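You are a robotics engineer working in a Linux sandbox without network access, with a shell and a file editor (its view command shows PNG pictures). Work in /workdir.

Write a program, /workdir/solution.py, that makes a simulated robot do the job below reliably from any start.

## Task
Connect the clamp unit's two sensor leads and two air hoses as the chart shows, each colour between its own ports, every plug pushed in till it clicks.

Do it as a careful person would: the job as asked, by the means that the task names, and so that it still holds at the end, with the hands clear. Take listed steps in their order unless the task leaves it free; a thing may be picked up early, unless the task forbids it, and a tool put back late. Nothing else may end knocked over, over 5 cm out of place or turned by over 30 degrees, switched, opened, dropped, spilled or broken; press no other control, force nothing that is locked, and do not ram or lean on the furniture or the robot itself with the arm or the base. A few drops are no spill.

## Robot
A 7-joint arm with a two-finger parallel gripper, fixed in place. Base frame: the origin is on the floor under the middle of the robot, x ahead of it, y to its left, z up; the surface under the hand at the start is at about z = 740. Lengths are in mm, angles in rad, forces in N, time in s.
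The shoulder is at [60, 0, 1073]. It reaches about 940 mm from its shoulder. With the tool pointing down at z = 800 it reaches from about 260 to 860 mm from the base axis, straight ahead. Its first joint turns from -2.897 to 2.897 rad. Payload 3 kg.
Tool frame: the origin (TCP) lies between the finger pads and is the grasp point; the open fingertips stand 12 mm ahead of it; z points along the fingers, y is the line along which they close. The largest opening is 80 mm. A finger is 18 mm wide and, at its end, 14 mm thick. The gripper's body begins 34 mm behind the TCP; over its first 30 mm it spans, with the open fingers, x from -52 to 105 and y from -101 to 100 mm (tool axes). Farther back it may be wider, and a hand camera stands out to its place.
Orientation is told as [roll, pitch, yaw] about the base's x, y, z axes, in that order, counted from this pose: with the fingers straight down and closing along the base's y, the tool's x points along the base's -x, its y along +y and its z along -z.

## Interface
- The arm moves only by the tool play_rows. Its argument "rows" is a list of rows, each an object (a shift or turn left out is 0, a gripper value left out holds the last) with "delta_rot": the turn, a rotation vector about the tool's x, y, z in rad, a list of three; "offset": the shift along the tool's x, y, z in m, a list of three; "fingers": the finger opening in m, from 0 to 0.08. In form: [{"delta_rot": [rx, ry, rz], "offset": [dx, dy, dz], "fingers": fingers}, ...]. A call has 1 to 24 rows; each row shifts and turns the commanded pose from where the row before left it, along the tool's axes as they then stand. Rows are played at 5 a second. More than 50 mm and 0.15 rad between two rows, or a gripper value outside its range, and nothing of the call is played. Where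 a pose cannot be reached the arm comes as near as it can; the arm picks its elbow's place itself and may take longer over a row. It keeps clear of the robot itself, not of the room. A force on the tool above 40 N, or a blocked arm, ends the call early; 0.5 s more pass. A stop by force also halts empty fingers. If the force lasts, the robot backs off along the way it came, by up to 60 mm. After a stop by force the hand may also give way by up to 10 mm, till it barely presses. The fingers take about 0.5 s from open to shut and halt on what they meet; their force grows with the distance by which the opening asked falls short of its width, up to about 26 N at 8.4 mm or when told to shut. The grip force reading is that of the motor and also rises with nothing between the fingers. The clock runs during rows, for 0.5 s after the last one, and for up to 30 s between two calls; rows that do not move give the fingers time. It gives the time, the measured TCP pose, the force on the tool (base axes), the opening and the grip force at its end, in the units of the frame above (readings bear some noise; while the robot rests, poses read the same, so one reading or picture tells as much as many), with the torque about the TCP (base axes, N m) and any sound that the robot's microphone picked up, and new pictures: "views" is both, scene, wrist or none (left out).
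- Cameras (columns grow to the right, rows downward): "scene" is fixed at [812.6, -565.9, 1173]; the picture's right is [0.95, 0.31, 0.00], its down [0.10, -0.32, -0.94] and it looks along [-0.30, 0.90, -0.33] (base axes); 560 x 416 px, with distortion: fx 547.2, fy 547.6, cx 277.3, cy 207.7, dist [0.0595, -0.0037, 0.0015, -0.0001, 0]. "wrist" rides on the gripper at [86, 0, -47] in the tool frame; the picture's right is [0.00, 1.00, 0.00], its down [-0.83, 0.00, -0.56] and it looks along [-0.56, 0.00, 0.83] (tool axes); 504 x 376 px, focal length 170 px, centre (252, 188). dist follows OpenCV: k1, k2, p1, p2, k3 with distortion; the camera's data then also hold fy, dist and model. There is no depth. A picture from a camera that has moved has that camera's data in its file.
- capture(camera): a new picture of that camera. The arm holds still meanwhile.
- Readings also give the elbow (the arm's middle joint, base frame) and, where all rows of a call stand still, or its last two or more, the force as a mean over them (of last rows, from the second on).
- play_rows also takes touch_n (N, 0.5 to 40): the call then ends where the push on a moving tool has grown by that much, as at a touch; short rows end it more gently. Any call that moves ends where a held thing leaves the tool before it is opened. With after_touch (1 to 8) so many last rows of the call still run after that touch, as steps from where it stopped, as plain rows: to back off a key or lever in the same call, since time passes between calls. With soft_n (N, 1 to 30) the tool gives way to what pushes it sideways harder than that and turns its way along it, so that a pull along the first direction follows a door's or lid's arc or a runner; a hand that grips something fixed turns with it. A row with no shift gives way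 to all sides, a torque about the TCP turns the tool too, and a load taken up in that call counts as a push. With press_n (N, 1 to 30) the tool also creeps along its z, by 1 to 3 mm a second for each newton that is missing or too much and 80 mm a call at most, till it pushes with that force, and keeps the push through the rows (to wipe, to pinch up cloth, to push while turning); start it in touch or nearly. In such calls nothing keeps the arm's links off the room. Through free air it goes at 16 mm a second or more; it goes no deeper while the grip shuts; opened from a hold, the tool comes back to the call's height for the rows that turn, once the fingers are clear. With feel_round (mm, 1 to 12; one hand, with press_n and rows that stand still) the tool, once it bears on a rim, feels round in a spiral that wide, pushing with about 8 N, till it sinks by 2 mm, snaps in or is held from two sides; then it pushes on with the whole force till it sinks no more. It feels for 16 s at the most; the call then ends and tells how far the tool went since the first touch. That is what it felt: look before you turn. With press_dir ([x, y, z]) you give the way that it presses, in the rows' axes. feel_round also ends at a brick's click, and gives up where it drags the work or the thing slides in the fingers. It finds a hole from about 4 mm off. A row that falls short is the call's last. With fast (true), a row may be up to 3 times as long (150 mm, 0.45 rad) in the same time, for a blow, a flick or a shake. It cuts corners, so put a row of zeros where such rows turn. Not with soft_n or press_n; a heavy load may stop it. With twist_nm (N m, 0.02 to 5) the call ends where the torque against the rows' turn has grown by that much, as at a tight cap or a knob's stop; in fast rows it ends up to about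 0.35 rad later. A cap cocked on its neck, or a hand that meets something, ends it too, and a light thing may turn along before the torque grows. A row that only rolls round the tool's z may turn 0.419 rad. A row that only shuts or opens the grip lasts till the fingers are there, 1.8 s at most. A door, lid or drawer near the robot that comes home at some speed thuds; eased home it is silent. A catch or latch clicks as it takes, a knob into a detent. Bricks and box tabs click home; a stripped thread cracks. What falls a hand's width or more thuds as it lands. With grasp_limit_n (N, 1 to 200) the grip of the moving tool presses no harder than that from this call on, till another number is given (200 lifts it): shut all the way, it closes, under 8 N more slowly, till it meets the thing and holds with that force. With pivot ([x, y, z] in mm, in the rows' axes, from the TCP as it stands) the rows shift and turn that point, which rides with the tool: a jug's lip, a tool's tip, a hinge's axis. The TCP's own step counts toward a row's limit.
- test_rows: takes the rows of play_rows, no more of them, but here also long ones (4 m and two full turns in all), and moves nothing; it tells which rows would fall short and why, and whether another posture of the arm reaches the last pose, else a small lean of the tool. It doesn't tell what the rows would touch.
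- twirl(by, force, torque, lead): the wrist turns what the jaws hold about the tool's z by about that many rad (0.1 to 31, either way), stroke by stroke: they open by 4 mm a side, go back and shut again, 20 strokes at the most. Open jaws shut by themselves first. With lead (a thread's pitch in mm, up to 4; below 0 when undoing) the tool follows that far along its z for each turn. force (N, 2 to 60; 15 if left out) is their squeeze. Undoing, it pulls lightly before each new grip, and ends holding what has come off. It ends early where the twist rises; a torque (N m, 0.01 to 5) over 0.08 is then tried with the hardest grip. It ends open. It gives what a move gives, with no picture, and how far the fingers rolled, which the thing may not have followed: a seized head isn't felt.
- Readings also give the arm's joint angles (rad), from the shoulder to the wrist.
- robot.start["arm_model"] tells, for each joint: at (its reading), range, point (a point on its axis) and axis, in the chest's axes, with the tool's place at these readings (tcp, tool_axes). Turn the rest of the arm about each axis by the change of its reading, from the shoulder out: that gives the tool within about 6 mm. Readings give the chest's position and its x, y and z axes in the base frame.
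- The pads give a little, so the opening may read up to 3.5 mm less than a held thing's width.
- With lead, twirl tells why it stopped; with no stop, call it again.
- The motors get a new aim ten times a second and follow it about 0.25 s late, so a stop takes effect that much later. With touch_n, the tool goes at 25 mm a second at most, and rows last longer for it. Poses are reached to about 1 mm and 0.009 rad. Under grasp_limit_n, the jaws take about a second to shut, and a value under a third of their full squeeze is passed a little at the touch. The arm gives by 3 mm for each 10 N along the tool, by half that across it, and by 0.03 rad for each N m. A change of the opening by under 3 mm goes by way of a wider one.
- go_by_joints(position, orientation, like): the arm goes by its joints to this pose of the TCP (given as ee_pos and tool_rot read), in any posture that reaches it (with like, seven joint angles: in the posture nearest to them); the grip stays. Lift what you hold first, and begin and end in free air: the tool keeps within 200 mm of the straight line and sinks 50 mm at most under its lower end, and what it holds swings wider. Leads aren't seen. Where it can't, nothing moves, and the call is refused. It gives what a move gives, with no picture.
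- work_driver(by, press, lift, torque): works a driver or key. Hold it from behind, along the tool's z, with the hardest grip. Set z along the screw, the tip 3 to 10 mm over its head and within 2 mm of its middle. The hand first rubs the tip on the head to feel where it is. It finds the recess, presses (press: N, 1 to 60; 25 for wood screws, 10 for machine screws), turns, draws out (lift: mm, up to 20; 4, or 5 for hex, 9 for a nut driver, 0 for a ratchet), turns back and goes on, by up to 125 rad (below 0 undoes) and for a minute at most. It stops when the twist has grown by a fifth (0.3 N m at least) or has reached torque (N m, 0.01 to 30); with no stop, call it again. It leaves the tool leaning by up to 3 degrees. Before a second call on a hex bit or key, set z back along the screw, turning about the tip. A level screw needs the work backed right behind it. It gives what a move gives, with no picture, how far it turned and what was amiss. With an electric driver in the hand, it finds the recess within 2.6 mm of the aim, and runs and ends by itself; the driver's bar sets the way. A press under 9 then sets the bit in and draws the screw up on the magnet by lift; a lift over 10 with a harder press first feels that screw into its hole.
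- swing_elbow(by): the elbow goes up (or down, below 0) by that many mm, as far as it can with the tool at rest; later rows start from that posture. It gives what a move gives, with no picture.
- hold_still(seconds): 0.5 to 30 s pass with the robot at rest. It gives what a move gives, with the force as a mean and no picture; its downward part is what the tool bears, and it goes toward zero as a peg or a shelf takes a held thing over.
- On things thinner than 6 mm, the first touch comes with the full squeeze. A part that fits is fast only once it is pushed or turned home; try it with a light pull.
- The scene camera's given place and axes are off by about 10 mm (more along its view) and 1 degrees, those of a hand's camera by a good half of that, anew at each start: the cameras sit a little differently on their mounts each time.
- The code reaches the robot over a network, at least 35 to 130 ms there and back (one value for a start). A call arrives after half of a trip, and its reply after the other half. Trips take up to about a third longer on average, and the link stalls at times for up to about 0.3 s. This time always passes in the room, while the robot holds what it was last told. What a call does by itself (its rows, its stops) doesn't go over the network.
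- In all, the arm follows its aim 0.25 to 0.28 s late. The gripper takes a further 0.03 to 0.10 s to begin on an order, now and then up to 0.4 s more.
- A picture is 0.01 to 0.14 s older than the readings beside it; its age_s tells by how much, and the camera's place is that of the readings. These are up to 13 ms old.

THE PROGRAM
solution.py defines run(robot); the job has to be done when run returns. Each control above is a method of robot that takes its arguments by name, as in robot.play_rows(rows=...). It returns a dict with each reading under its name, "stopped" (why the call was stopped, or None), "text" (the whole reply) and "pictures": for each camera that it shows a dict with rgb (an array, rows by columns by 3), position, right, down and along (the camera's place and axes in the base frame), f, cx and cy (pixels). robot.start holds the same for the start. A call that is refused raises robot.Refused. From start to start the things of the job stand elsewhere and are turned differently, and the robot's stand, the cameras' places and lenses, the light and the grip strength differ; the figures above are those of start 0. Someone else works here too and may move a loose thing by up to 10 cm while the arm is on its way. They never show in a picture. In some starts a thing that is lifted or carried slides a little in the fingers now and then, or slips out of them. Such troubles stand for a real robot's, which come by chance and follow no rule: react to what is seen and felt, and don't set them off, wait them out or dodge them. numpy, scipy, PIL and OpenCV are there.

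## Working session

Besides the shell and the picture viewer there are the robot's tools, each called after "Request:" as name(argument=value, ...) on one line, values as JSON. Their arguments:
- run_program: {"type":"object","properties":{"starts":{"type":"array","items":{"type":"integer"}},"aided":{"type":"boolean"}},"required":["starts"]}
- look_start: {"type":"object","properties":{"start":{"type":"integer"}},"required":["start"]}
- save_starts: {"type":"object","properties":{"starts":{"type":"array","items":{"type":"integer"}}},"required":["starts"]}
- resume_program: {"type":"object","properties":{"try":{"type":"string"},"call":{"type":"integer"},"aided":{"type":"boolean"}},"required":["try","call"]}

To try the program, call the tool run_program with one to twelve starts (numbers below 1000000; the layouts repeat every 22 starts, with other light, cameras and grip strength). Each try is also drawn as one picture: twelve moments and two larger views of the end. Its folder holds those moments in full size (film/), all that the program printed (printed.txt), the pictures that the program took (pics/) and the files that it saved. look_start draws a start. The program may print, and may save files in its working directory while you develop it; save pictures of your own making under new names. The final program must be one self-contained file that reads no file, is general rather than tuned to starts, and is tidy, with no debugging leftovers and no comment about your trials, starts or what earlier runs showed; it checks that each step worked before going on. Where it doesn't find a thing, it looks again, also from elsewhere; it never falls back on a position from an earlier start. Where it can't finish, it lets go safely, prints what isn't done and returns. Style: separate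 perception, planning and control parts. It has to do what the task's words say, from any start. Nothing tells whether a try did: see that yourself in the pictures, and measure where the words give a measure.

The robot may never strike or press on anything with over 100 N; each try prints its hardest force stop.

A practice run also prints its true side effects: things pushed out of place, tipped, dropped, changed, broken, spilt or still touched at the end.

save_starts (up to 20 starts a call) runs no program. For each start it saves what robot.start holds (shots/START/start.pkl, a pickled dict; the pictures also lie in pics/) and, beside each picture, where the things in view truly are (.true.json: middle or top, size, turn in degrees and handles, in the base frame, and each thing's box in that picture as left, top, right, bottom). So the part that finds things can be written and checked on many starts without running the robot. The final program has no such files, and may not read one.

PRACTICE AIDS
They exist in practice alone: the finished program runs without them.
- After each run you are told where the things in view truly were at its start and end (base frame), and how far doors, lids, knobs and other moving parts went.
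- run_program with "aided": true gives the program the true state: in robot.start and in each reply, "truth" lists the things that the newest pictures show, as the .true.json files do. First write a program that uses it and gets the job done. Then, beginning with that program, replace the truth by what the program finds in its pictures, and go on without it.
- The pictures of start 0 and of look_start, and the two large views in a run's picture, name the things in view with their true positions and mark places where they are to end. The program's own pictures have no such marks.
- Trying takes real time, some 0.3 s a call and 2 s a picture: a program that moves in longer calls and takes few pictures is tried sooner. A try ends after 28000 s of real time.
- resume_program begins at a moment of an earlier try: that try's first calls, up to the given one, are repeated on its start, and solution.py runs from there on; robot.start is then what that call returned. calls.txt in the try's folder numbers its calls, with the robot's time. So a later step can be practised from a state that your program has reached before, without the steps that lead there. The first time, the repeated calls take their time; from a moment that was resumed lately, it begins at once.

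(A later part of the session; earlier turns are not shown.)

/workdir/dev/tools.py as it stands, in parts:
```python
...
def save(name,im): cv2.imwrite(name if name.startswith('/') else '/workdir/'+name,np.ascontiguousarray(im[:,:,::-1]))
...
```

Request:
run_program(starts=[86,87,92,93,94,95,96,97,98,99,100,106], aided=false)

```text
start 86: the program ran to its end; ended at 557 s after 201 calls; force stops 0; side effects: none; picture: runs/028_start86/film.png
truly, at the start (base frame, mm): yellow sensor lead middle [215.0, 595.0, 743.0]; yellow sensor plug middle [294.0, 672.0, 747.0], turned -59.0 degrees; yellow sensor plug middle [320.0, 630.0, 747.0], turned -59.0 degrees; green sensor lead middle [332.0, 351.0, 743.0]; green sensor plug middle [362.0, 457.0, 747.0], turned -29.0 degrees; green sensor plug middle [406.0, 433.0, 747.0], turned -29.0 degrees; blue air hose middle [574.0, 92.0, 743.0]; blue air plug middle [638.0, 185.0, 747.0], turned -48.0 degrees; blue air plug middle [672.0, 147.0, 747.0], turned -48.0 degrees; red air hose middle [747.0, 47.0, 743.0]; red air plug middle [847.0, 97.0, 747.0], turned -77.0 degrees; red air plug middle [859.0, 48.0, 747.0], turned -77.0 degrees; wiring chart middle [742.0, 445.0, 873.0], turned -47.0 degrees
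truly, at the end (base frame, mm): yellow sensor lead middle [395.0, 339.0, 771.0]; yellow sensor plug middle [419.0, 459.0, 792.0], turned -45.0 degrees; yellow sensor plug middle [517.0, 361.0, 792.0], turned -46.0 degrees; green sensor lead middle [387.0, 344.0, 768.0]; green sensor plug middle [443.0, 435.0, 792.0], turned -44.0 degrees; green sensor plug middle [474.0, 403.0, 792.0], turned -44.0 degrees; blue air hose middle [545.0, 192.0, 768.0]; blue air plug middle [569.0, 311.0, 792.0], turned -45.0 degrees; blue air plug middle [663.0, 217.0, 792.0], turned -45.0 degrees; red air hose middle [535.0, 196.0, 768.0]; red air plug middle [593.0, 287.0, 792.0], turned -45.0 degrees; red air plug middle [623.0, 258.0, 792.0], turned -45.0 degrees; wiring chart middle [742.0, 445.0, 873.0], turned -47.0 degrees
All eight plugs have clicked into their ports.

start 87: the program ran to its end; ended at 604 s after 206 calls; force stops 0; side effects: none; picture: runs/028_start87/film.png
truly, at the start (base frame, mm): yellow sensor lead middle [298.0, 649.0, 743.0]; yellow sensor plug middle [396.0, 699.0, 747.0], turned -76.0 degrees; yellow sensor plug middle [408.0, 650.0, 747.0], turned -77.0 degrees; green sensor lead middle [270.0, 418.0, 743.0]; green sensor plug middle [306.0, 522.0, 747.0], turned -32.0 degrees; green sensor plug middle [348.0, 496.0, 747.0], turned -32.0 degrees; blue air hose middle [627.0, 119.0, 743.0]; blue air plug middle [673.0, 222.0, 747.0], turned -37.0 degrees; blue air plug middle [713.0, 192.0, 747.0], turned -37.0 degrees; red air hose middle [710.0, -37.0, 743.0]; red air plug middle [731.0, 73.0, 747.0], turned -24.0 degrees; red air plug middle [777.0, 53.0, 747.0], turned -24.0 degrees
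truly, at the end (base frame, mm): yellow sensor lead middle [358.0, 379.0, 772.0]; yellow sensor plug middle [384.0, 494.0, 792.0], turned -45.0 degrees; yellow sensor plug middle [481.0, 396.0, 792.0], turned -45.0 degrees; green sensor lead middle [350.0, 381.0, 768.0]; green sensor plug middle [408.0, 470.0, 792.0], turned -44.0 degrees; green sensor plug middle [439.0, 439.0, 792.0], turned -45.0 degrees; blue air hose middle [511.0, 226.0, 768.0]; blue air plug middle [533.0, 347.0, 792.0], turned -45.0 degrees; blue air plug middle [628.0, 252.0, 792.0], turned -45.0 degrees; red air hose middle [497.0, 233.0, 768.0]; red air plug middle [557.0, 323.0, 792.0], turned -45.0 degrees; red air plug middle [587.0, 293.0, 792.0], turned -45.0 degrees; wiring chart middle [798.0, 498.0, 873.0], turned -32.0 degrees
All eight plugs have clicked into their ports.

start 92: the program ran to its end; ended at 568 s after 202 calls; force stops 0; side effects: none; picture: runs/028_start92/film.png
truly, at the start (base frame, mm): yellow sensor lead middle [133.0, 507.0, 743.0]; yellow sensor plug middle [210.0, 587.0, 747.0], turned -57.0 degrees; yellow sensor plug middle [237.0, 545.0, 747.0], turned -57.0 degrees; green sensor lead middle [308.0, 310.0, 743.0]; green sensor plug middle [328.0, 419.0, 747.0], turned -23.0 degrees; green sensor plug middle [374.0, 399.0, 747.0], turned -23.0 degrees; blue air hose middle [643.0, 55.0, 743.0]; blue air plug middle [701.0, 152.0, 747.0], turned -44.0 degrees; blue air plug middle [737.0, 117.0, 747.0], turned -44.0 degrees; red air hose middle [787.0, 53.0, 743.0]; red air plug middle [855.0, 143.0, 747.0], turned -50.0 degrees; red air plug middle [887.0, 104.0, 747.0], turned -50.0 degrees; wiring chart middle [618.0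, 548.0, 873.0], turned -31.0 degrees
truly, at the end (base frame, mm): yellow sensor lead middle [360.0, 303.0, 771.0]; yellow sensor plug middle [384.0, 423.0, 792.0], turned -45.0 degrees; yellow sensor plug middle [481.0, 326.0, 792.0], turned -45.0 degrees; green sensor lead middle [351.0, 310.0, 767.0]; green sensor plug middle [408.0, 399.0, 792.0], turned -44.0 degrees; green sensor plug middle [439.0, 368.0, 792.0], turned -45.0 degrees; blue air hose middle [511.0, 156.0, 768.0]; blue air plug middle [533.0, 276.0, 792.0], turned -45.0 degrees; blue air plug middle [628.0, 181.0, 792.0], turned -45.0 degrees; red air hose middle [500.0, 160.0, 768.0]; red air plug middle [557.0, 252.0, 792.0], turned -45.0 degrees; red air plug middle [587.0, 222.0, 792.0], turned -45.0 degrees; wiring chart middle [618.0, 548.0, 873.0], turned -31.0 degrees
All eight plugs have clicked into their ports.

start 93: the program ran to its end; ended at 704 s after 233 calls; force stops 0; side effects: none; picture: runs/028_start93/film.png
truly, at the start (base frame, mm): yellow sensor lead middle [300.0, 688.0, 743.0]; yellow sensor plug middle [330.0, 779.0, 747.0], turned -11.0 degrees; yellow sensor plug middle [379.0, 770.0, 747.0], turned -11.0 degrees; green sensor lead middle [257.0, 578.0, 743.0]; green sensor plug middle [328.0, 662.0, 747.0], turned -53.0 degrees; green sensor plug middle [358.0, 622.0, 747.0], turned -53.0 degrees; blue air hose middle [581.0, 202.0, 743.0]; blue air plug middle [669.0, 271.0, 747.0], turned -65.0 degrees; blue air plug middle [690.0, 226.0, 747.0], turned -65.0 degrees; red air hose middle [748.0, 150.0, 743.0]; red air plug middle [803.0, 248.0, 747.0], turned -42.0 degrees; red air plug middle [840.0, 214.0, 747.0], turned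 -42.0 degrees
truly, at the end (base frame, mm): yellow sensor lead middle [349.0, 462.0, 780.0]; yellow sensor plug middle [384.0, 565.0, 792.0], turned -45.0 degrees; yellow sensor plug middle [481.0, 467.0, 792.0], turned -45.0 degrees; green sensor lead middle [351.0, 464.0, 769.0]; green sensor plug middle [438.0, 510.0, 792.0], turned -136.0 degrees; green sensor plug middle [408.0, 541.0, 792.0], turned -45.0 degrees; blue air hose middle [510.0, 297.0, 768.0]; blue air plug middle [533.0, 418.0, 792.0], turned -46.0 degrees; blue air plug middle [628.0, 323.0, 792.0], turned -45.0 degrees; red air hose middle [499.0, 302.0, 768.0]; red air plug middle [557.0, 394.0, 792.0], turned -45.0 degrees; red air plug middle [587.0, 364.0, 792.0], turned -45.0 degrees; wiring chart middle [793.0, 567.0, 873.0], turned -31.0 degrees
All eight plugs have clicked into their ports.

start 94: the program ran to its end; ended at 595 s after 195 calls; force stops 0; side effects: none; picture: runs/028_start94/film.png
truly, at the start (base frame, mm): yellow sensor lead middle [256.0, 386.0, 743.0]; yellow sensor plug middle [301.0, 487.0, 747.0], turned -37.0 degrees; yellow sensor plug middle [341.0, 456.0, 747.0], turned -38.0 degrees; green sensor lead middle [327.0, 498.0, 743.0]; green sensor plug middle [390.0, 589.0, 747.0], turned -48.0 degrees; green sensor plug middle [424.0, 551.0, 747.0], turned -48.0 degrees; blue air hose middle [573.0, 31.0, 743.0]; blue air plug middle [631.0, 127.0, 747.0], turned -44.0 degrees; blue air plug middle [667.0, 93.0, 747.0], turned -44.0 degrees; red air hose middle [782.0, 79.0, 743.0]; red air plug middle [884.0, 127.0, 747.0], turned -78.0 degrees; red air plug middle [894.0, 78.0, 747.0], turned -78.0 degrees
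truly, at the end (base frame, mm): yellow sensor lead middle [443.0, 303.0, 772.0]; yellow sensor plug middle [552.0, 326.0, 792.0], turned 109.0 degrees; yellow sensor plug middle [454.0, 423.0, 792.0], turned -45.0 degrees; green sensor lead middle [408.0, 323.0, 776.0]; green sensor plug middle [478.0, 399.0, 792.0], turned -45.0 degrees; green sensor plug middle [509.0, 368.0, 791.0], turned -45.0 degrees; blue air hose middle [578.0, 157.0, 768.0]; blue air plug middle [604.0, 276.0, 792.0], turned -46.0 degrees; blue air plug middle [699.0, 181.0, 792.0], turned -45.0 degrees; red air hose middle [568.0, 163.0, 769.0]; red air plug middle [628.0, 252.0, 792.0], turned -45.0 degrees; red air plug middle [658.0, 222.0, 792.0], turned -45.0 degrees; wiring chart middle [842.0, 456.0, 873.0], turned -32.0 degrees
All eight plugs have clicked into their ports.

start 95: the program ran to its end; ended at 460 s after 159 calls; force stops 0; side effects: none; picture: runs/028_start95/film.png
truly, at the start (base frame, mm): yellow sensor lead middle [25.0, 582.0, 743.0]; yellow sensor plug middle [111.0, 652.0, 747.0], turned -64.0 degrees; yellow sensor plug middle [133.0, 608.0, 747.0], turned -64.0 degrees; green sensor lead middle [213.0, 477.0, 743.0]; green sensor plug middle [252.0, 580.0, 747.0], turned -34.0 degrees; green sensor plug middle [293.0, 552.0, 747.0], turned -34.0 degrees; blue air hose middle [502.0, 151.0, 743.0]; blue air plug middle [543.0, 255.0, 747.0], turned -34.0 degrees; blue air plug middle [585.0, 227.0, 747.0], turned -34.0 degrees; red air hose middle [642.0, 112.0, 743.0]; red air plug middle [731.0, 181.0, 747.0], turned -65.0 degrees; red air plug middle [751.0, 136.0, 747.0], turned -65.0 degrees
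truly, at the end (base frame, mm): yellow sensor lead middle [326.0, 408.0, 771.0]; yellow sensor plug middle [348.0, 529.0, 792.0], turned -45.0 degrees; yellow sensor plug middle [446.0, 432.0, 792.0], turned -45.0 degrees; green sensor lead middle [315.0, 416.0, 768.0]; green sensor plug middle [372.0, 505.0, 792.0], turned -45.0 degrees; green sensor plug middle [403.0, 474.0, 792.0], turned -45.0 degrees; blue air hose middle [473.0, 262.0, 767.0]; blue air plug middle [498.0, 382.0, 792.0], turned -45.0 degrees; blue air plug middle [593.0, 287.0, 791.0], turned -45.0 degrees; red air hose middle [462.0, 269.0, 768.0]; red air plug middle [522.0, 358.0, 792.0], turned -45.0 degrees; red air plug middle [552.0, 328.0, 792.0], turned -45.0 degrees; wiring chart middle [704.0, 531.0, 873.0], turned -43.0 degrees
All eight plugs have clicked into their ports.

start 96: the program ran to its end; ended at 709 s after 232 calls; force stops 0; side effects: none; picture: runs/028_start96/film.png
truly, at the start (base frame, mm): yellow sensor lead middle [415.0, 549.0, 743.0]; yellow sensor plug middle [426.0, 659.0, 747.0], turned -19.0 degrees; yellow sensor plug middle [473.0, 643.0, 747.0], turned -19.0 degrees; green sensor lead middle [306.0, 459.0, 743.0]; green sensor plug middle [406.0, 506.0, 747.0], turned -78.0 degrees; green sensor plug middle [416.0, 457.0, 747.0], turned -78.0 degrees; blue air hose middle [613.0, 69.0, 743.0]; blue air plug middle [697.0, 143.0, 747.0], turned -61.0 degrees; blue air plug middle [721.0, 99.0, 747.0], turned -61.0 degrees; red air hose middle [795.0, 177.0, 743.0]; red air plug middle [880.0, 252.0, 747.0], turned -63.0 degrees; red air plug middle [903.0, 207.0, 747.0], turned -63.0 degrees
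truly, at the end (base frame, mm): yellow sensor lead middle [467.0, 338.0, 770.0]; yellow sensor plug middle [490.0, 459.0, 792.0], turned -45.0 degrees; yellow sensor plug middle [587.0, 361.0, 792.0], turned -45.0 degrees; green sensor lead middle [460.0, 344.0, 766.0]; green sensor plug middle [514.0, 435.0, 792.0], turned -45.0 degrees; green sensor plug middle [545.0, 404.0, 792.0], turned -45.0 degrees; blue air hose middle [614.0, 192.0, 768.0]; blue air plug middle [639.0, 312.0, 792.0], turned -46.0 degrees; blue air plug middle [734.0, 217.0, 792.0], turned -45.0 degrees; red air hose middle [607.0, 194.0, 771.0]; red air plug middle [663.0, 287.0, 792.0], turned -45.0 degrees; red air plug middle [693.0, 258.0, 792.0], turned -45.0 degrees; wiring chart middle [790.0, 599.0, 873.0], turned -36.0 degrees
Setback: the plug sits badly in the fingers
Setback: the plug cannot be taken where it lies
All eight plugs have clicked into their ports.

start 97: the program ran to its end; ended at 655 s after 216 calls; force stops 0; side effects: none; picture: runs/028_start97/film.png
truly, at the start (base frame, mm): yellow sensor lead middle [246.0, 606.0, 743.0]; yellow sensor plug middle [295.0, 705.0, 747.0], turned -40.0 degrees; yellow sensor plug middle [334.0, 673.0, 747.0], turned -40.0 degrees; green sensor lead middle [428.0, 608.0, 743.0]; green sensor plug middle [420.0, 718.0, 747.0], turned -9.0 degrees; green sensor plug middle [470.0, 710.0, 747.0], turned -9.0 degrees; blue air hose middle [745.0, 307.0, 743.0]; blue air plug middle [847.0, 359.0, 747.0], turned -82.0 degrees; blue air plug middle [854.0, 309.0, 747.0], turned -82.0 degrees; red air hose middle [779.0, 69.0, 743.0]; red air plug middle [825.0, 171.0, 747.0], turned -37.0 degrees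; red air plug middle [865.0, 141.0, 747.0], turned -37.0 degrees
truly, at the end (base frame, mm): yellow sensor lead middle [463.0, 483.0, 774.0]; yellow sensor plug middle [490.0, 600.0, 792.0], turned -45.0 degrees; yellow sensor plug middle [587.0, 503.0, 792.0], turned -46.0 degrees; green sensor lead middle [463.0, 489.0, 770.0]; green sensor plug middle [545.0, 545.0, 792.0], turned -131.0 degrees; green sensor plug middle [514.0, 576.0, 792.0], turned -44.0 degrees; blue air hose middle [624.0, 327.0, 768.0]; blue air plug middle [639.0, 453.0, 792.0], turned -45.0 degrees; blue air plug middle [734.0, 358.0, 792.0], turned -45.0 degrees; red air hose middle [604.0, 339.0, 769.0]; red air plug middle [664.0, 429.0, 792.0], turned -45.0 degrees; red air plug middle [693.0, 399.0, 792.0], turned -45.0 degrees; wiring chart middle [774.0, 741.0, 873.0], turned -60.0 degrees
All eight plugs have clicked into their ports.

start 98: the program ran to its end; ended at 661 s after 207 calls; force stops 0; side effects: none; picture: runs/028_start98/film.png
truly, at the start (base frame, mm): yellow sensor lead middle [180.0, 625.0, 744.0]; yellow sensor plug middle [234.0, 713.0, 747.0], turned -52.0 degrees; yellow sensor plug middle [274.0, 691.0, 747.0], turned -45.0 degrees; green sensor lead middle [231.0, 655.0, 743.0]; green sensor plug middle [314.0, 732.0, 747.0], turned -61.0 degrees; green sensor plug middle [333.0, 685.0, 747.0], turned -56.0 degrees; blue air hose middle [624.0, 80.0, 743.0]; blue air plug middle [632.0, 192.0, 747.0], turned -17.0 degrees; blue air plug middle [680.0, 177.0, 747.0], turned -17.0 degrees; red air hose middle [754.0, 208.0, 743.0]; red air plug middle [828.0, 293.0, 747.0], turned -56.0 degrees; red air plug middle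 [856.0, 252.0, 747.0], turned -56.0 degrees
truly, at the end (base frame, mm): yellow sensor lead middle [361.0, 447.0, 766.0]; yellow sensor plug middle [384.0, 565.0, 792.0], turned -45.0 degrees; yellow sensor plug middle [481.0, 467.0, 792.0], turned -45.0 degrees; green sensor lead middle [349.0, 452.0, 768.0]; green sensor plug middle [408.0, 541.0, 792.0], turned -45.0 degrees; green sensor plug middle [439.0, 510.0, 792.0], turned -45.0 degrees; blue air hose middle [509.0, 298.0, 765.0]; blue air plug middle [533.0, 418.0, 792.0], turned -46.0 degrees; blue air plug middle [628.0, 323.0, 792.0], turned -45.0 degrees; red air hose middle [495.0, 308.0, 768.0]; red air plug middle [558.0, 394.0, 792.0], turned -45.0 degrees; red air plug middle [587.0, 364.0, 792.0], turned -45.0 degrees; wiring chart middle [607.0, 734.0, 873.0], turned -61.0 degrees
Setback: the arm stopped in row 4: the held thing left the tool
All eight plugs have clicked into their ports.

start 99: the program ran to its end; ended at 682 s after 212 calls; force stops 0; side effects: none; picture: runs/028_start99/film.png
truly, at the start (base frame, mm): yellow sensor lead middle [136.0, 441.0, 743.0]; yellow sensor plug middle [193.0, 536.0, 747.0], turned -44.0 degrees; yellow sensor plug middle [229.0, 501.0, 747.0], turned -44.0 degrees; green sensor lead middle [270.0, 282.0, 743.0]; green sensor plug middle [333.0, 373.0, 747.0], turned -48.0 degrees; green sensor plug middle [367.0, 336.0, 747.0], turned -48.0 degrees; blue air hose middle [595.0, 42.0, 743.0]; blue air plug middle [694.0, 96.0, 747.0], turned -74.0 degrees; blue air plug middle [707.0, 48.0, 747.0], turned -74.0 degrees; red air hose middle [751.0, -52.0, 743.0]; red air plug middle [816.0, 39.0, 747.0], turned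 -49.0 degrees; red air plug middle [849.0, 2.0, 747.0], turned -49.0 degrees
truly, at the end (base frame, mm): yellow sensor lead middle [360.0, 303.0, 771.0]; yellow sensor plug middle [384.0, 423.0, 792.0], turned -45.0 degrees; yellow sensor plug middle [481.0, 326.0, 792.0], turned -45.0 degrees; green sensor lead middle [350.0, 310.0, 768.0]; green sensor plug middle [408.0, 399.0, 792.0], turned -44.0 degrees; green sensor plug middle [439.0, 368.0, 792.0], turned -45.0 degrees; blue air hose middle [508.0, 157.0, 768.0]; blue air plug middle [533.0, 276.0, 792.0], turned -46.0 degrees; blue air plug middle [628.0, 181.0, 792.0], turned -45.0 degrees; red air hose middle [498.0, 162.0, 768.0]; red air plug middle [557.0, 252.0, 792.0], turned -45.0 degrees; red air plug middle [587.0, 222.0, 791.0], turned -45.0 degrees; wiring chart middle [768.0, 462.0, 873.0], turned -50.0 degrees
Setback: the plug did not click into hub 3
All eight plugs have clicked into their ports.

start 100: the program ran to its end; ended at 520 s after 179 calls; force stops 0; side effects: none; picture: runs/028_start100/film.png
truly, at the start (base frame, mm): yellow sensor lead middle [314.0, 643.0, 743.0]; yellow sensor plug middle [311.0, 754.0, 747.0], turned -12.0 degrees; yellow sensor plug middle [360.0, 744.0, 747.0], turned -12.0 degrees; green sensor lead middle [219.0, 402.0, 743.0]; green sensor plug middle [277.0, 496.0, 747.0], turned -45.0 degrees; green sensor plug middle [313.0, 460.0, 747.0], turned -45.0 degrees; blue air hose middle [561.0, 108.0, 743.0]; blue air plug middle [636.0, 192.0, 747.0], turned -55.0 degrees; blue air plug middle [665.0, 151.0, 747.0], turned -55.0 degrees; red air hose middle [684.0, -30.0, 743.0]; red air plug middle [719.0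, 77.0, 747.0], turned -31.0 degrees; red air plug middle [761.0, 51.0, 747.0], turned -31.0 degrees
truly, at the end (base frame, mm): yellow sensor lead middle [360.0, 374.0, 771.0]; yellow sensor plug middle [384.0, 494.0, 792.0], turned -45.0 degrees; yellow sensor plug middle [481.0, 397.0, 792.0], turned -46.0 degrees; green sensor lead middle [350.0, 381.0, 768.0]; green sensor plug middle [408.0, 470.0, 792.0], turned -44.0 degrees; green sensor plug middle [439.0, 439.0, 792.0], turned -45.0 degrees; blue air hose middle [512.0, 225.0, 768.0]; blue air plug middle [533.0, 347.0, 792.0], turned -45.0 degrees; blue air plug middle [628.0, 252.0, 792.0], turned -45.0 degrees; red air hose middle [497.0, 234.0, 768.0]; red air plug middle [557.0, 323.0, 792.0], turned -45.0 degrees; red air plug middle [587.0, 293.0, 792.0], turned -45.0 degrees; wiring chart middle [640.0, 622.0, 873.0], turned -36.0 degrees
All eight plugs have clicked into their ports.

start 106: the program ran to its end; ended at 825 s after 297 calls; force stops 0; side effects: none; picture: runs/028_start106/film.png
truly, at the start (base frame, mm): yellow sensor lead middle [234.0, 683.0, 743.0]; yellow sensor plug middle [324.0, 747.0, 747.0], turned -68.0 degrees; yellow sensor plug middle [343.0, 700.0, 747.0], turned -68.0 degrees; green sensor lead middle [261.0, 490.0, 743.0]; green sensor plug middle [317.0, 585.0, 747.0], turned -43.0 degrees; green sensor plug middle [353.0, 551.0, 747.0], turned -43.0 degrees; blue air hose middle [801.0, 190.0, 743.0]; blue air plug middle [829.0, 299.0, 747.0], turned -27.0 degrees; blue air plug middle [873.0, 276.0, 747.0], turned -27.0 degrees; red air hose middle [750.0, 111.0, 744.0]; red air plug middle [847.0, 168.0, 747.0], turned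 -73.0 degrees; red air plug middle [861.0, 120.0, 747.0], turned -73.0 degrees
truly, at the end (base frame, mm): yellow sensor lead middle [395.0, 410.0, 771.0]; yellow sensor plug middle [419.0, 530.0, 792.0], turned -46.0 degrees; yellow sensor plug middle [516.0, 432.0, 792.0], turned -45.0 degrees; green sensor lead middle [387.0, 415.0, 768.0]; green sensor plug middle [443.0, 505.0, 792.0], turned -45.0 degrees; green sensor plug middle [474.0, 474.0, 792.0], turned -45.0 degrees; blue air hose middle [543.0, 263.0, 770.0]; blue air plug middle [569.0, 382.0, 792.0], turned -46.0 degrees; blue air plug middle [663.0, 288.0, 792.0], turned -46.0 degrees; red air hose middle [528.0, 285.0, 766.0]; red air plug middle [622.0, 329.0, 792.0], turned -45.0 degrees; red air plug middle [593.0, 358.0, 792.0], turned -45.0 degrees; wiring chart middle [735.0, 583.0, 873.0], turned -44.0 degrees
Setback: the arm stopped in row 1: the force on the tool changed by as much as was asked
All eight plugs have clicked into their ports.
```

```bash
cd /workdir && cp solution.py bak/solution_028.py
python3 - <<'E'
import glob, os
from PIL import Image, ImageDraw
starts=[86,87,92,93,94,95,96,97,98,99,100,106]
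for part,ss in enumerate((starts[:6],starts[6:])):
    W,H=504,376
    im=Image.new('RGB',(W*4,H*3))
    for k,s in enumerate(ss):
        ps=sorted(glob.glob(f'runs/028_start{s}/pics/*_wrist.png'))[-2:]
        for j,p in enumerate(ps):
            a=Image.open(p).convert('RGB').resize((W,H))
            ImageDraw.Draw(a).text((5,5),f'{s} {os.path.basename(p)}',fill=(255,0,255))
            im.paste(a,(((k%2)*2+j)*W,(k//2)*H))
    im.save(f'v/end{part}.png')
E
ls runs/028_start98; ls runs/028_start98/film
```

```text
calls.txt
film
film.png
pics
printed.txt
solution.py
00_0s.png
01_34s.png
02_57s.png
03_81s.png
04_127s.png
05_181s.png
06_220s.png
07_284s.png
08_352s.png
09_452s.png
10_533s.png
11_661s.png
```

View /workdir/v/end0.png

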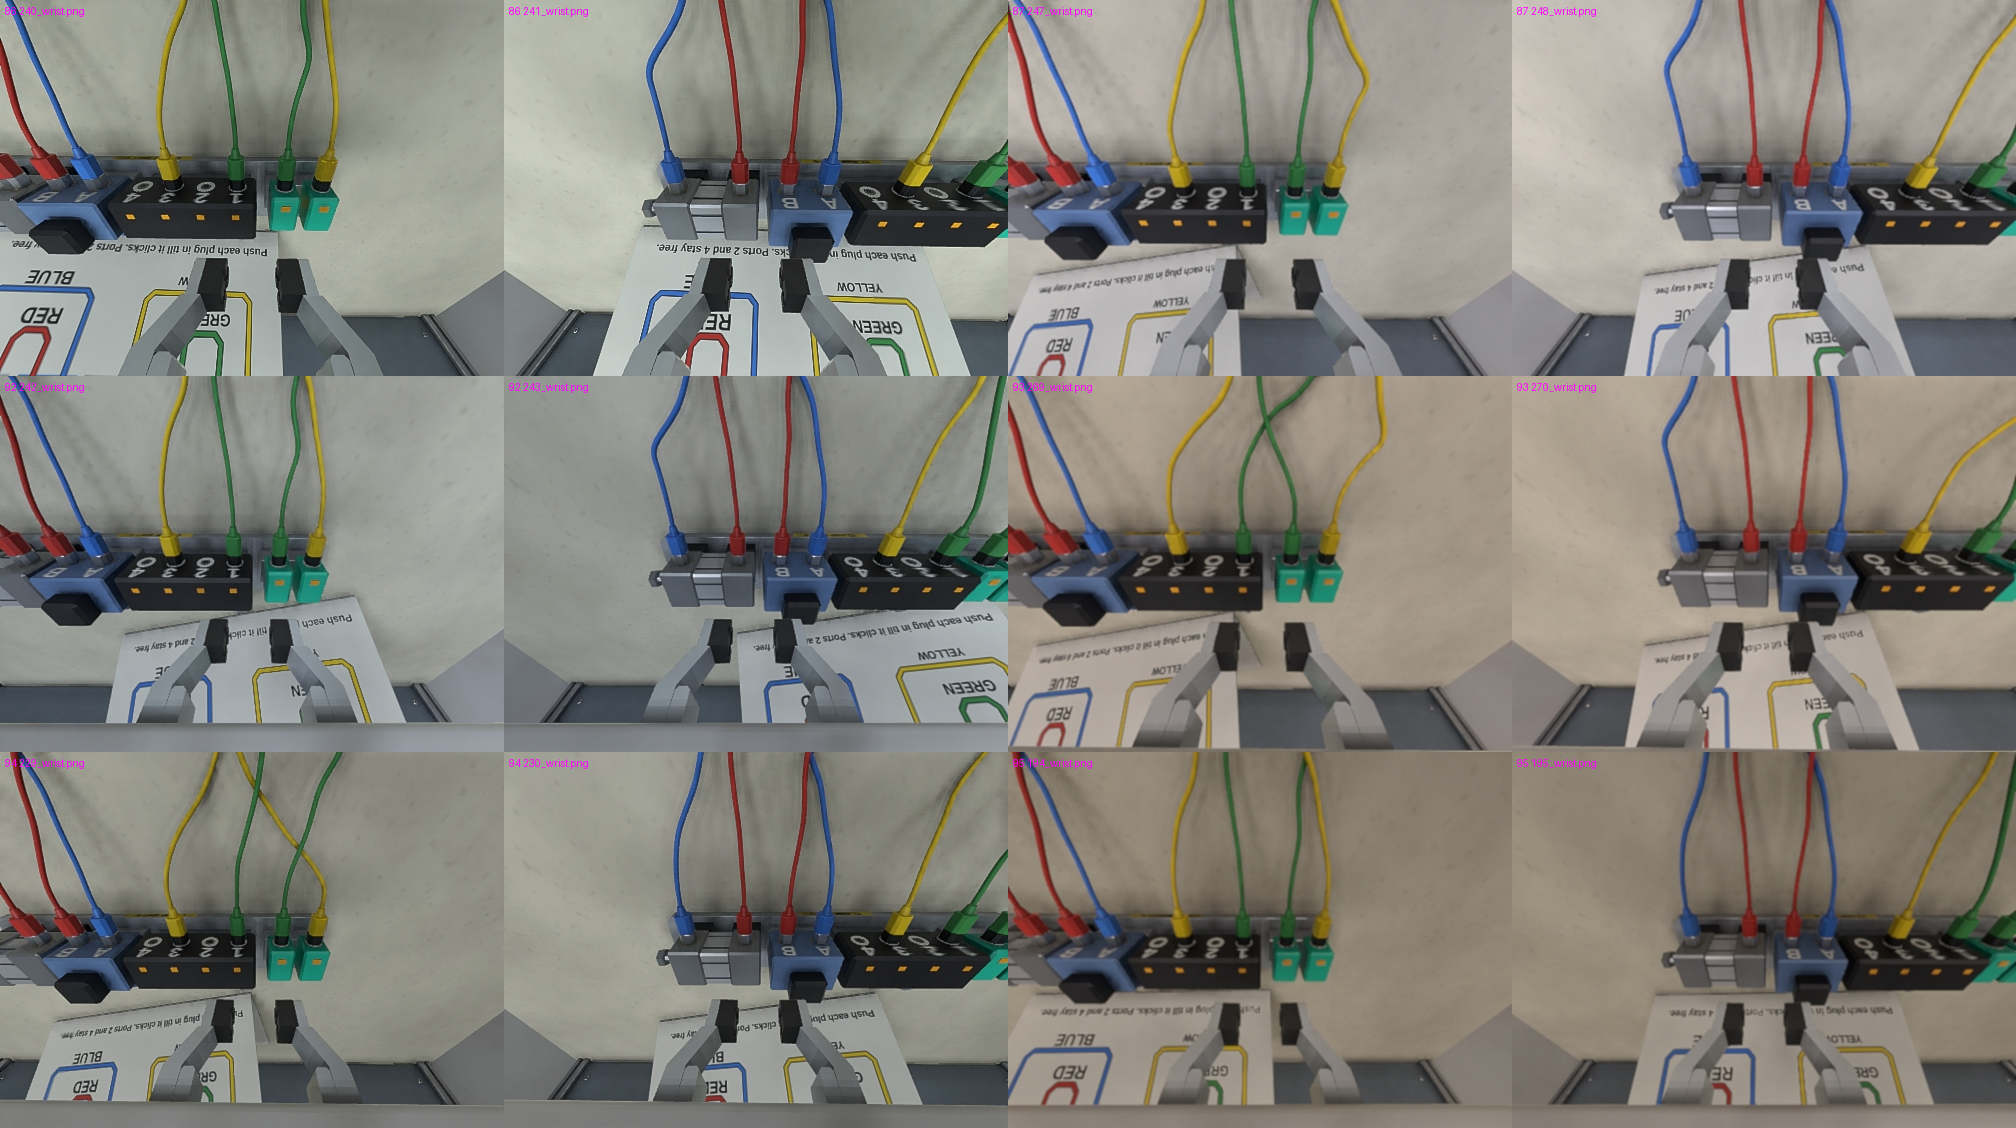

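View /workdir/v/end1.png

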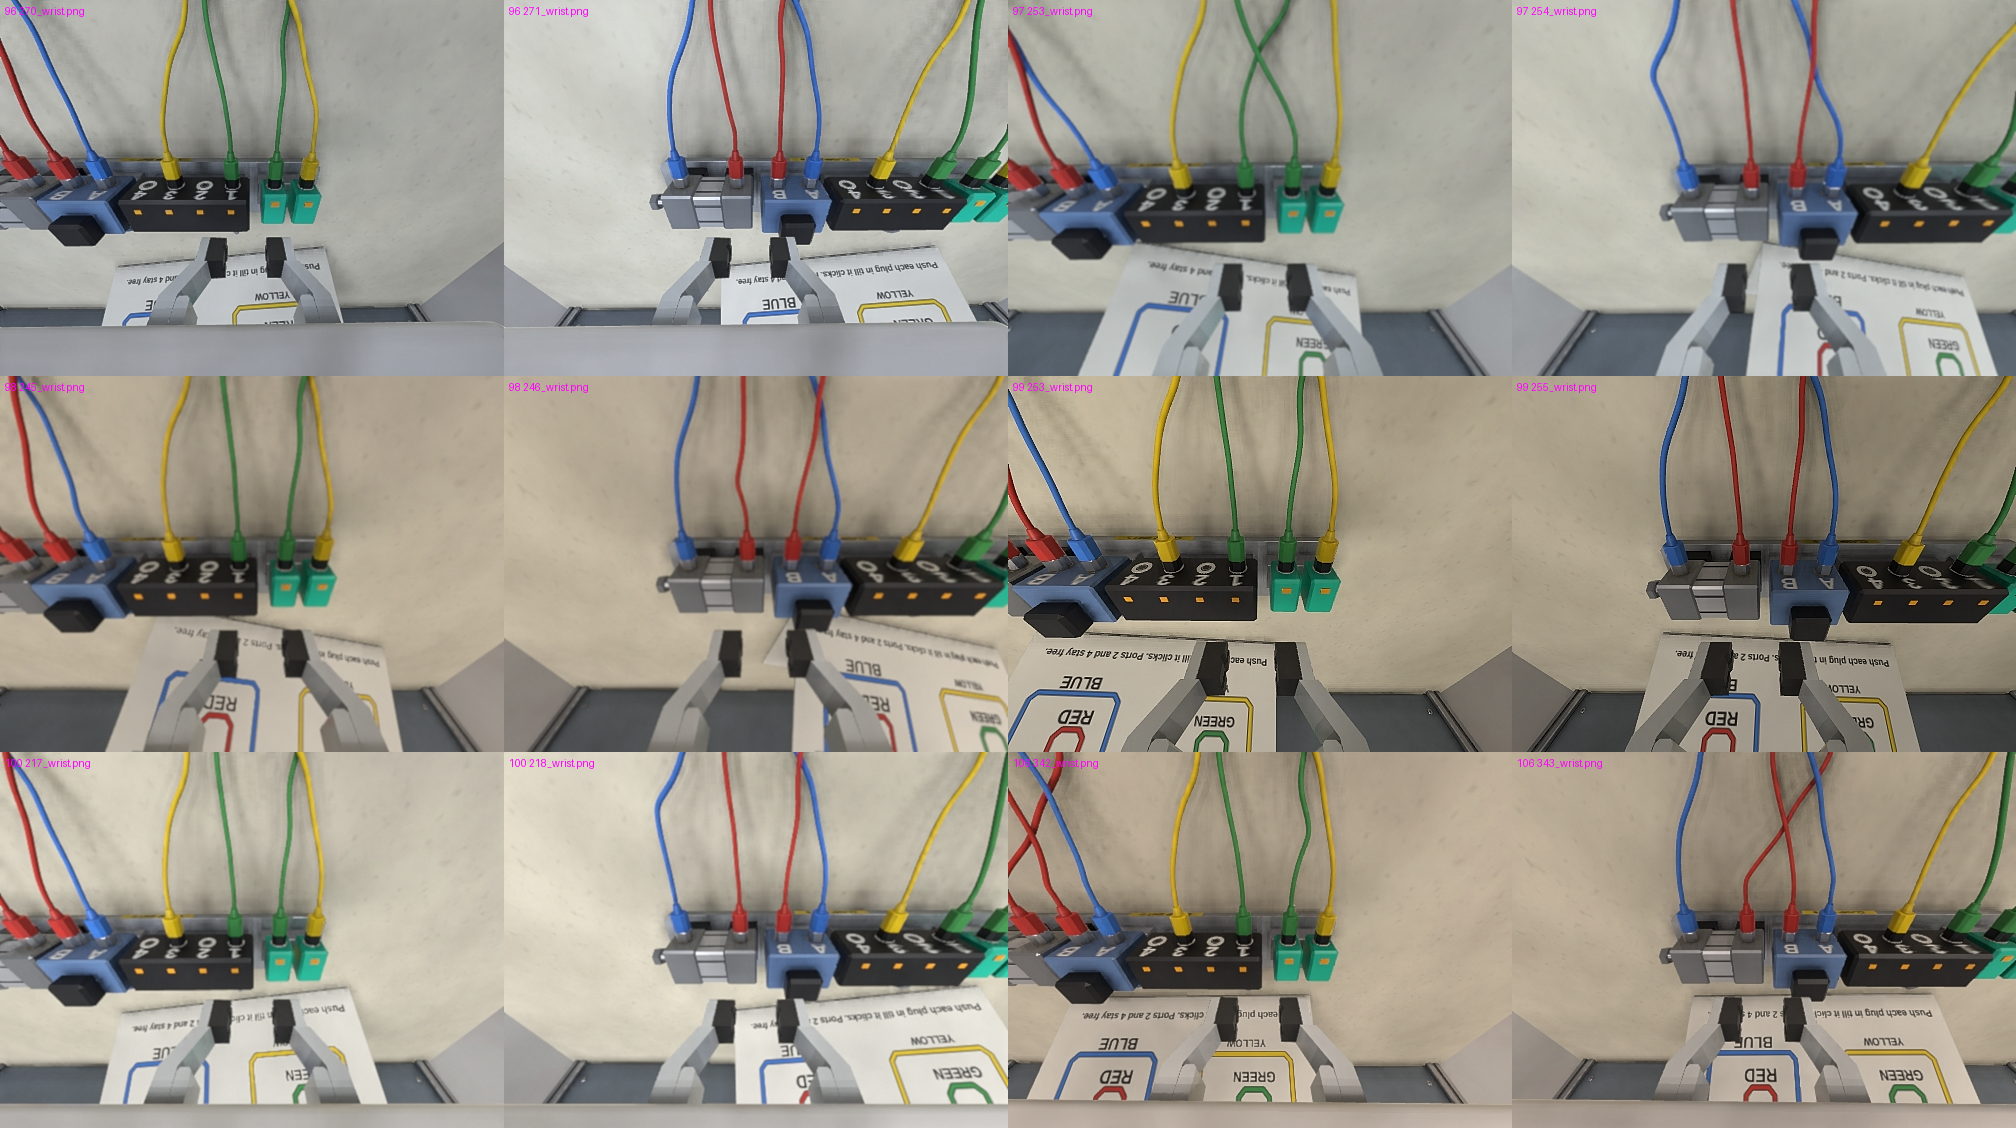

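```bash
cd /workdir && head -5 runs/028_start98/calls.txt | cut -c1-250; for s in 86 87 92 93 94 95 96 97 98 99 100 106; do echo "$s snap=$(grep -c -i snap runs/028_start$s/calls.txt) pop=$(grep -c -i 'pop' runs/028_start$s/calls.txt) thud=$(grep -c -i thud runs/028_start$s/calls.txt) left=$(grep -c -i 'left the tool' runs/028_start$s/calls.txt)"; done; cat src/70_arm.py
```

```text
1 2.7 s play_rows
2 4.3 s play_rows
3 10.9 s play_rows
4 14.2 s play_rows
5 16.6 s play_rows
86 snap=0 pop=0 thud=0 left=0
87 snap=0 pop=0 thud=0 left=0
92 snap=0 pop=0 thud=0 left=0
93 snap=0 pop=0 thud=0 left=0
94 snap=0 pop=0 thud=0 left=0
95 snap=0 pop=0 thud=0 left=0
96 snap=0 pop=0 thud=0 left=0
97 snap=0 pop=0 thud=0 left=0
98 snap=0 pop=0 thud=0 left=0
99 snap=0 pop=0 thud=0 left=0
100 snap=0 pop=0 thud=0 left=0
106 snap=0 pop=0 thud=0 left=0
# ======================================================================================
# Control
# ======================================================================================

class Arm:
    """Moves the tool between poses in the base frame and keeps the newest readings.

    Each move starts from the measured pose, so a short move also takes out what the arm is off by.
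    """
    ROW_LIMIT = 24
    SWUNG_ROUND = 1.3                   # the angle of the upper arm's or the forearm's roll that is undone

    def __init__(self, robot):
        self.robot = robot
        self.reply = robot.start
        self.given_mount = self.pose.inverse().carry(View.of(robot.start["pictures"]["wrist"]).camera)
        self.mount = self.given_mount
        self.sounds = []                # all that was heard so far

    @property
    def pose(self):
        roll, pitch, yaw = self.reply["tool_rot"]
        return tool_pose(self.reply["ee_pos"], yaw, pitch, roll)

    @property
    def opening(self):
        return float(self.reply["grip_width"])

    @property
    def force(self):
        return np.asarray(self.reply["wrist_force"], float)

    def heard(self, since, *words):
        return any(word in sound for sound in self.sounds[since:] for word in words)

    def wrist_view(self):
        return View.of(self.reply["pictures"]["wrist"], self.pose, self.opening).mounted(self.mount)

    @staticmethod
    def rows_between(start, goal, step):
        spin = Rotation.from_matrix(start.axes.T @ goal.axes).as_rotvec()
        shift = goal.origin - start.origin
        count = int(np.ceil(max(np.linalg.norm(shift) / step, np.linalg.norm(spin) / 0.14, 1)))
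        rows = []
        for i in range(count):
            axes = start.axes @ Rotation.from_rotvec(spin * i / count).as_matrix()
            rows.append({"offset": (shift @ axes / count / 1000).tolist(), "delta_rot": (spin / count).tolist()})
        return rows

    def play(self, rows, views="none", **options):
        """Plays the rows; tells whether they ran to their end."""
        for first in range(0, len(rows), self.ROW_LIMIT):
            last = first + self.ROW_LIMIT >= len(rows)
            self.reply = self.robot.play_rows(rows=rows[first:first + self.ROW_LIMIT],
                                              views=views if last else "none", **options)
            self.sounds.append(str(self.reply.get("heard")))
            if self.reply["stopped"] or "out of reach" in self.reply["text"]:
                return False
        return True

    def try_move(self, *poses, step=40.0, fingers=None, rest=0, **options):
        rows = []
        for start, goal in zip((self.pose,) + poses, poses):
            rows += self.rows_between(start, goal, step)
        rows += [{} for _ in range(rest)]
        if fingers is not None:
            rows[0]["fingers"] = fingers / 1000
        return self.play(rows, **options)

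    def move(self, *poses, **options):
        if self.try_move(*poses, **options):
            return
        if self.reply["stopped"]:
            raise Trouble("the arm " + str(self.reply["stopped"]).split(";")[0])
        raise OutOfReach("the arm fell short of its goal")

    def look(self, *poses, **options):
        self.move(*poses, rest=2, views="wrist", **options)
        return self.wrist_view()

    def look_near(self, *poses):
        """A picture from the last pose, or from as near to it as the arm can reach."""
        try:
            return self.look(*poses)
        except OutOfReach:
            self.play([{}], views="wrist")
            return self.wrist_view()

    def unwind(self):
        """If the elbow has swung aside or the wrist has flipped, goes up and takes the plain posture again."""
        _, _, upper_arm, _, forearm, _, _ = np.abs(self.reply["joint angles"])
        if max(upper_arm, forearm) < self.SWUNG_ROUND:
            return
        bearing = yaw_of(self.pose.origin - SHOULDER)
        lean = -0.7 if forearm > np.pi / 2 else 0.0         # a flipped wrist can bend only a little
        note("unwind", joints=self.reply["joint angles"])  # DEV
        self.try_move(*glide(self.pose, perch(bearing, lean), 40), touch_n=6)
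        if self.pose.origin[2] > BENCH_HEIGHT + 200:
            with suppress(self.robot.Refused):
                self.reply = self.robot.go_by_joints(
                    position=perch(bearing).origin.tolist(), orientation=[0.0, 0.0, bearing],
                    like=[bearing, -0.4, 0.0, 2.5, 0.0, 1.0, 0.0])
        note("unwound", joints=self.reply["joint angles"], stopped=self.reply["stopped"])  # DEV

    def set_fingers(self, opening):
        self.play([{"fingers": opening / 1000}, {}, {}, {}])
        return self.opening
```

View /workdir/runs/028_start98/film.png

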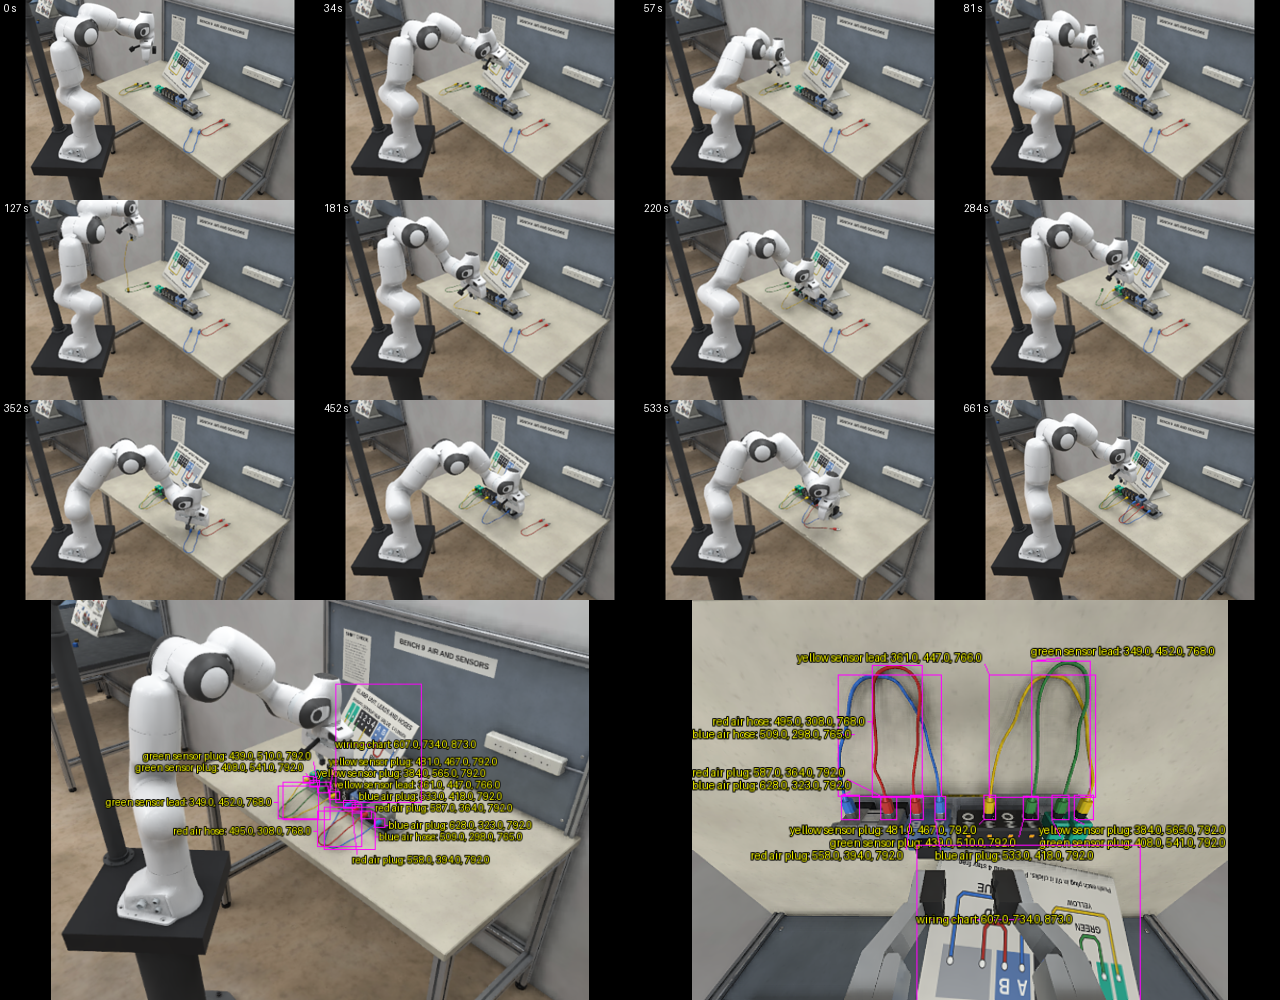

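```bash
cd /workdir && for s in 96 98 99 106; do echo "== $s"; cat runs/028_start$s/printed.txt; grep -v 'play_rows$' runs/028_start$s/calls.txt | cut -c1-200 | head -40; done; ls runs/028_start98/pics | head -8; cat runs/028_start98/pics/010_wrist.json 2>/dev/null | head -40
```

```text
== 96
Setback: the plug sits badly in the fingers
Setback: the plug cannot be taken where it lies
All eight plugs have clicked into their ports.
== 98
Setback: the arm stopped in row 4: the held thing left the tool
All eight plugs have clicked into their ports.
== 99
Setback: the plug did not click into hub 3
All eight plugs have clicked into their ports.
== 106
Setback: the arm stopped in row 1: the force on the tool changed by as much as was asked
All eight plugs have clicked into their ports.
000_scene.json
000_scene.png
000_wrist.json
000_wrist.png
001_wrist.json
001_wrist.png
003_wrist.json
003_wrist.png
{"position": [440.5, 293.0, 860.9], "right": [-0.7117, 0.7025, -0.0004], "down": [0.5038, 0.5107, 0.6966], "along": [0.4896, 0.4956, -0.7174], "f": 170.2, "cx": 252.0, "cy": 188.0, "age_s": 0.046}
```

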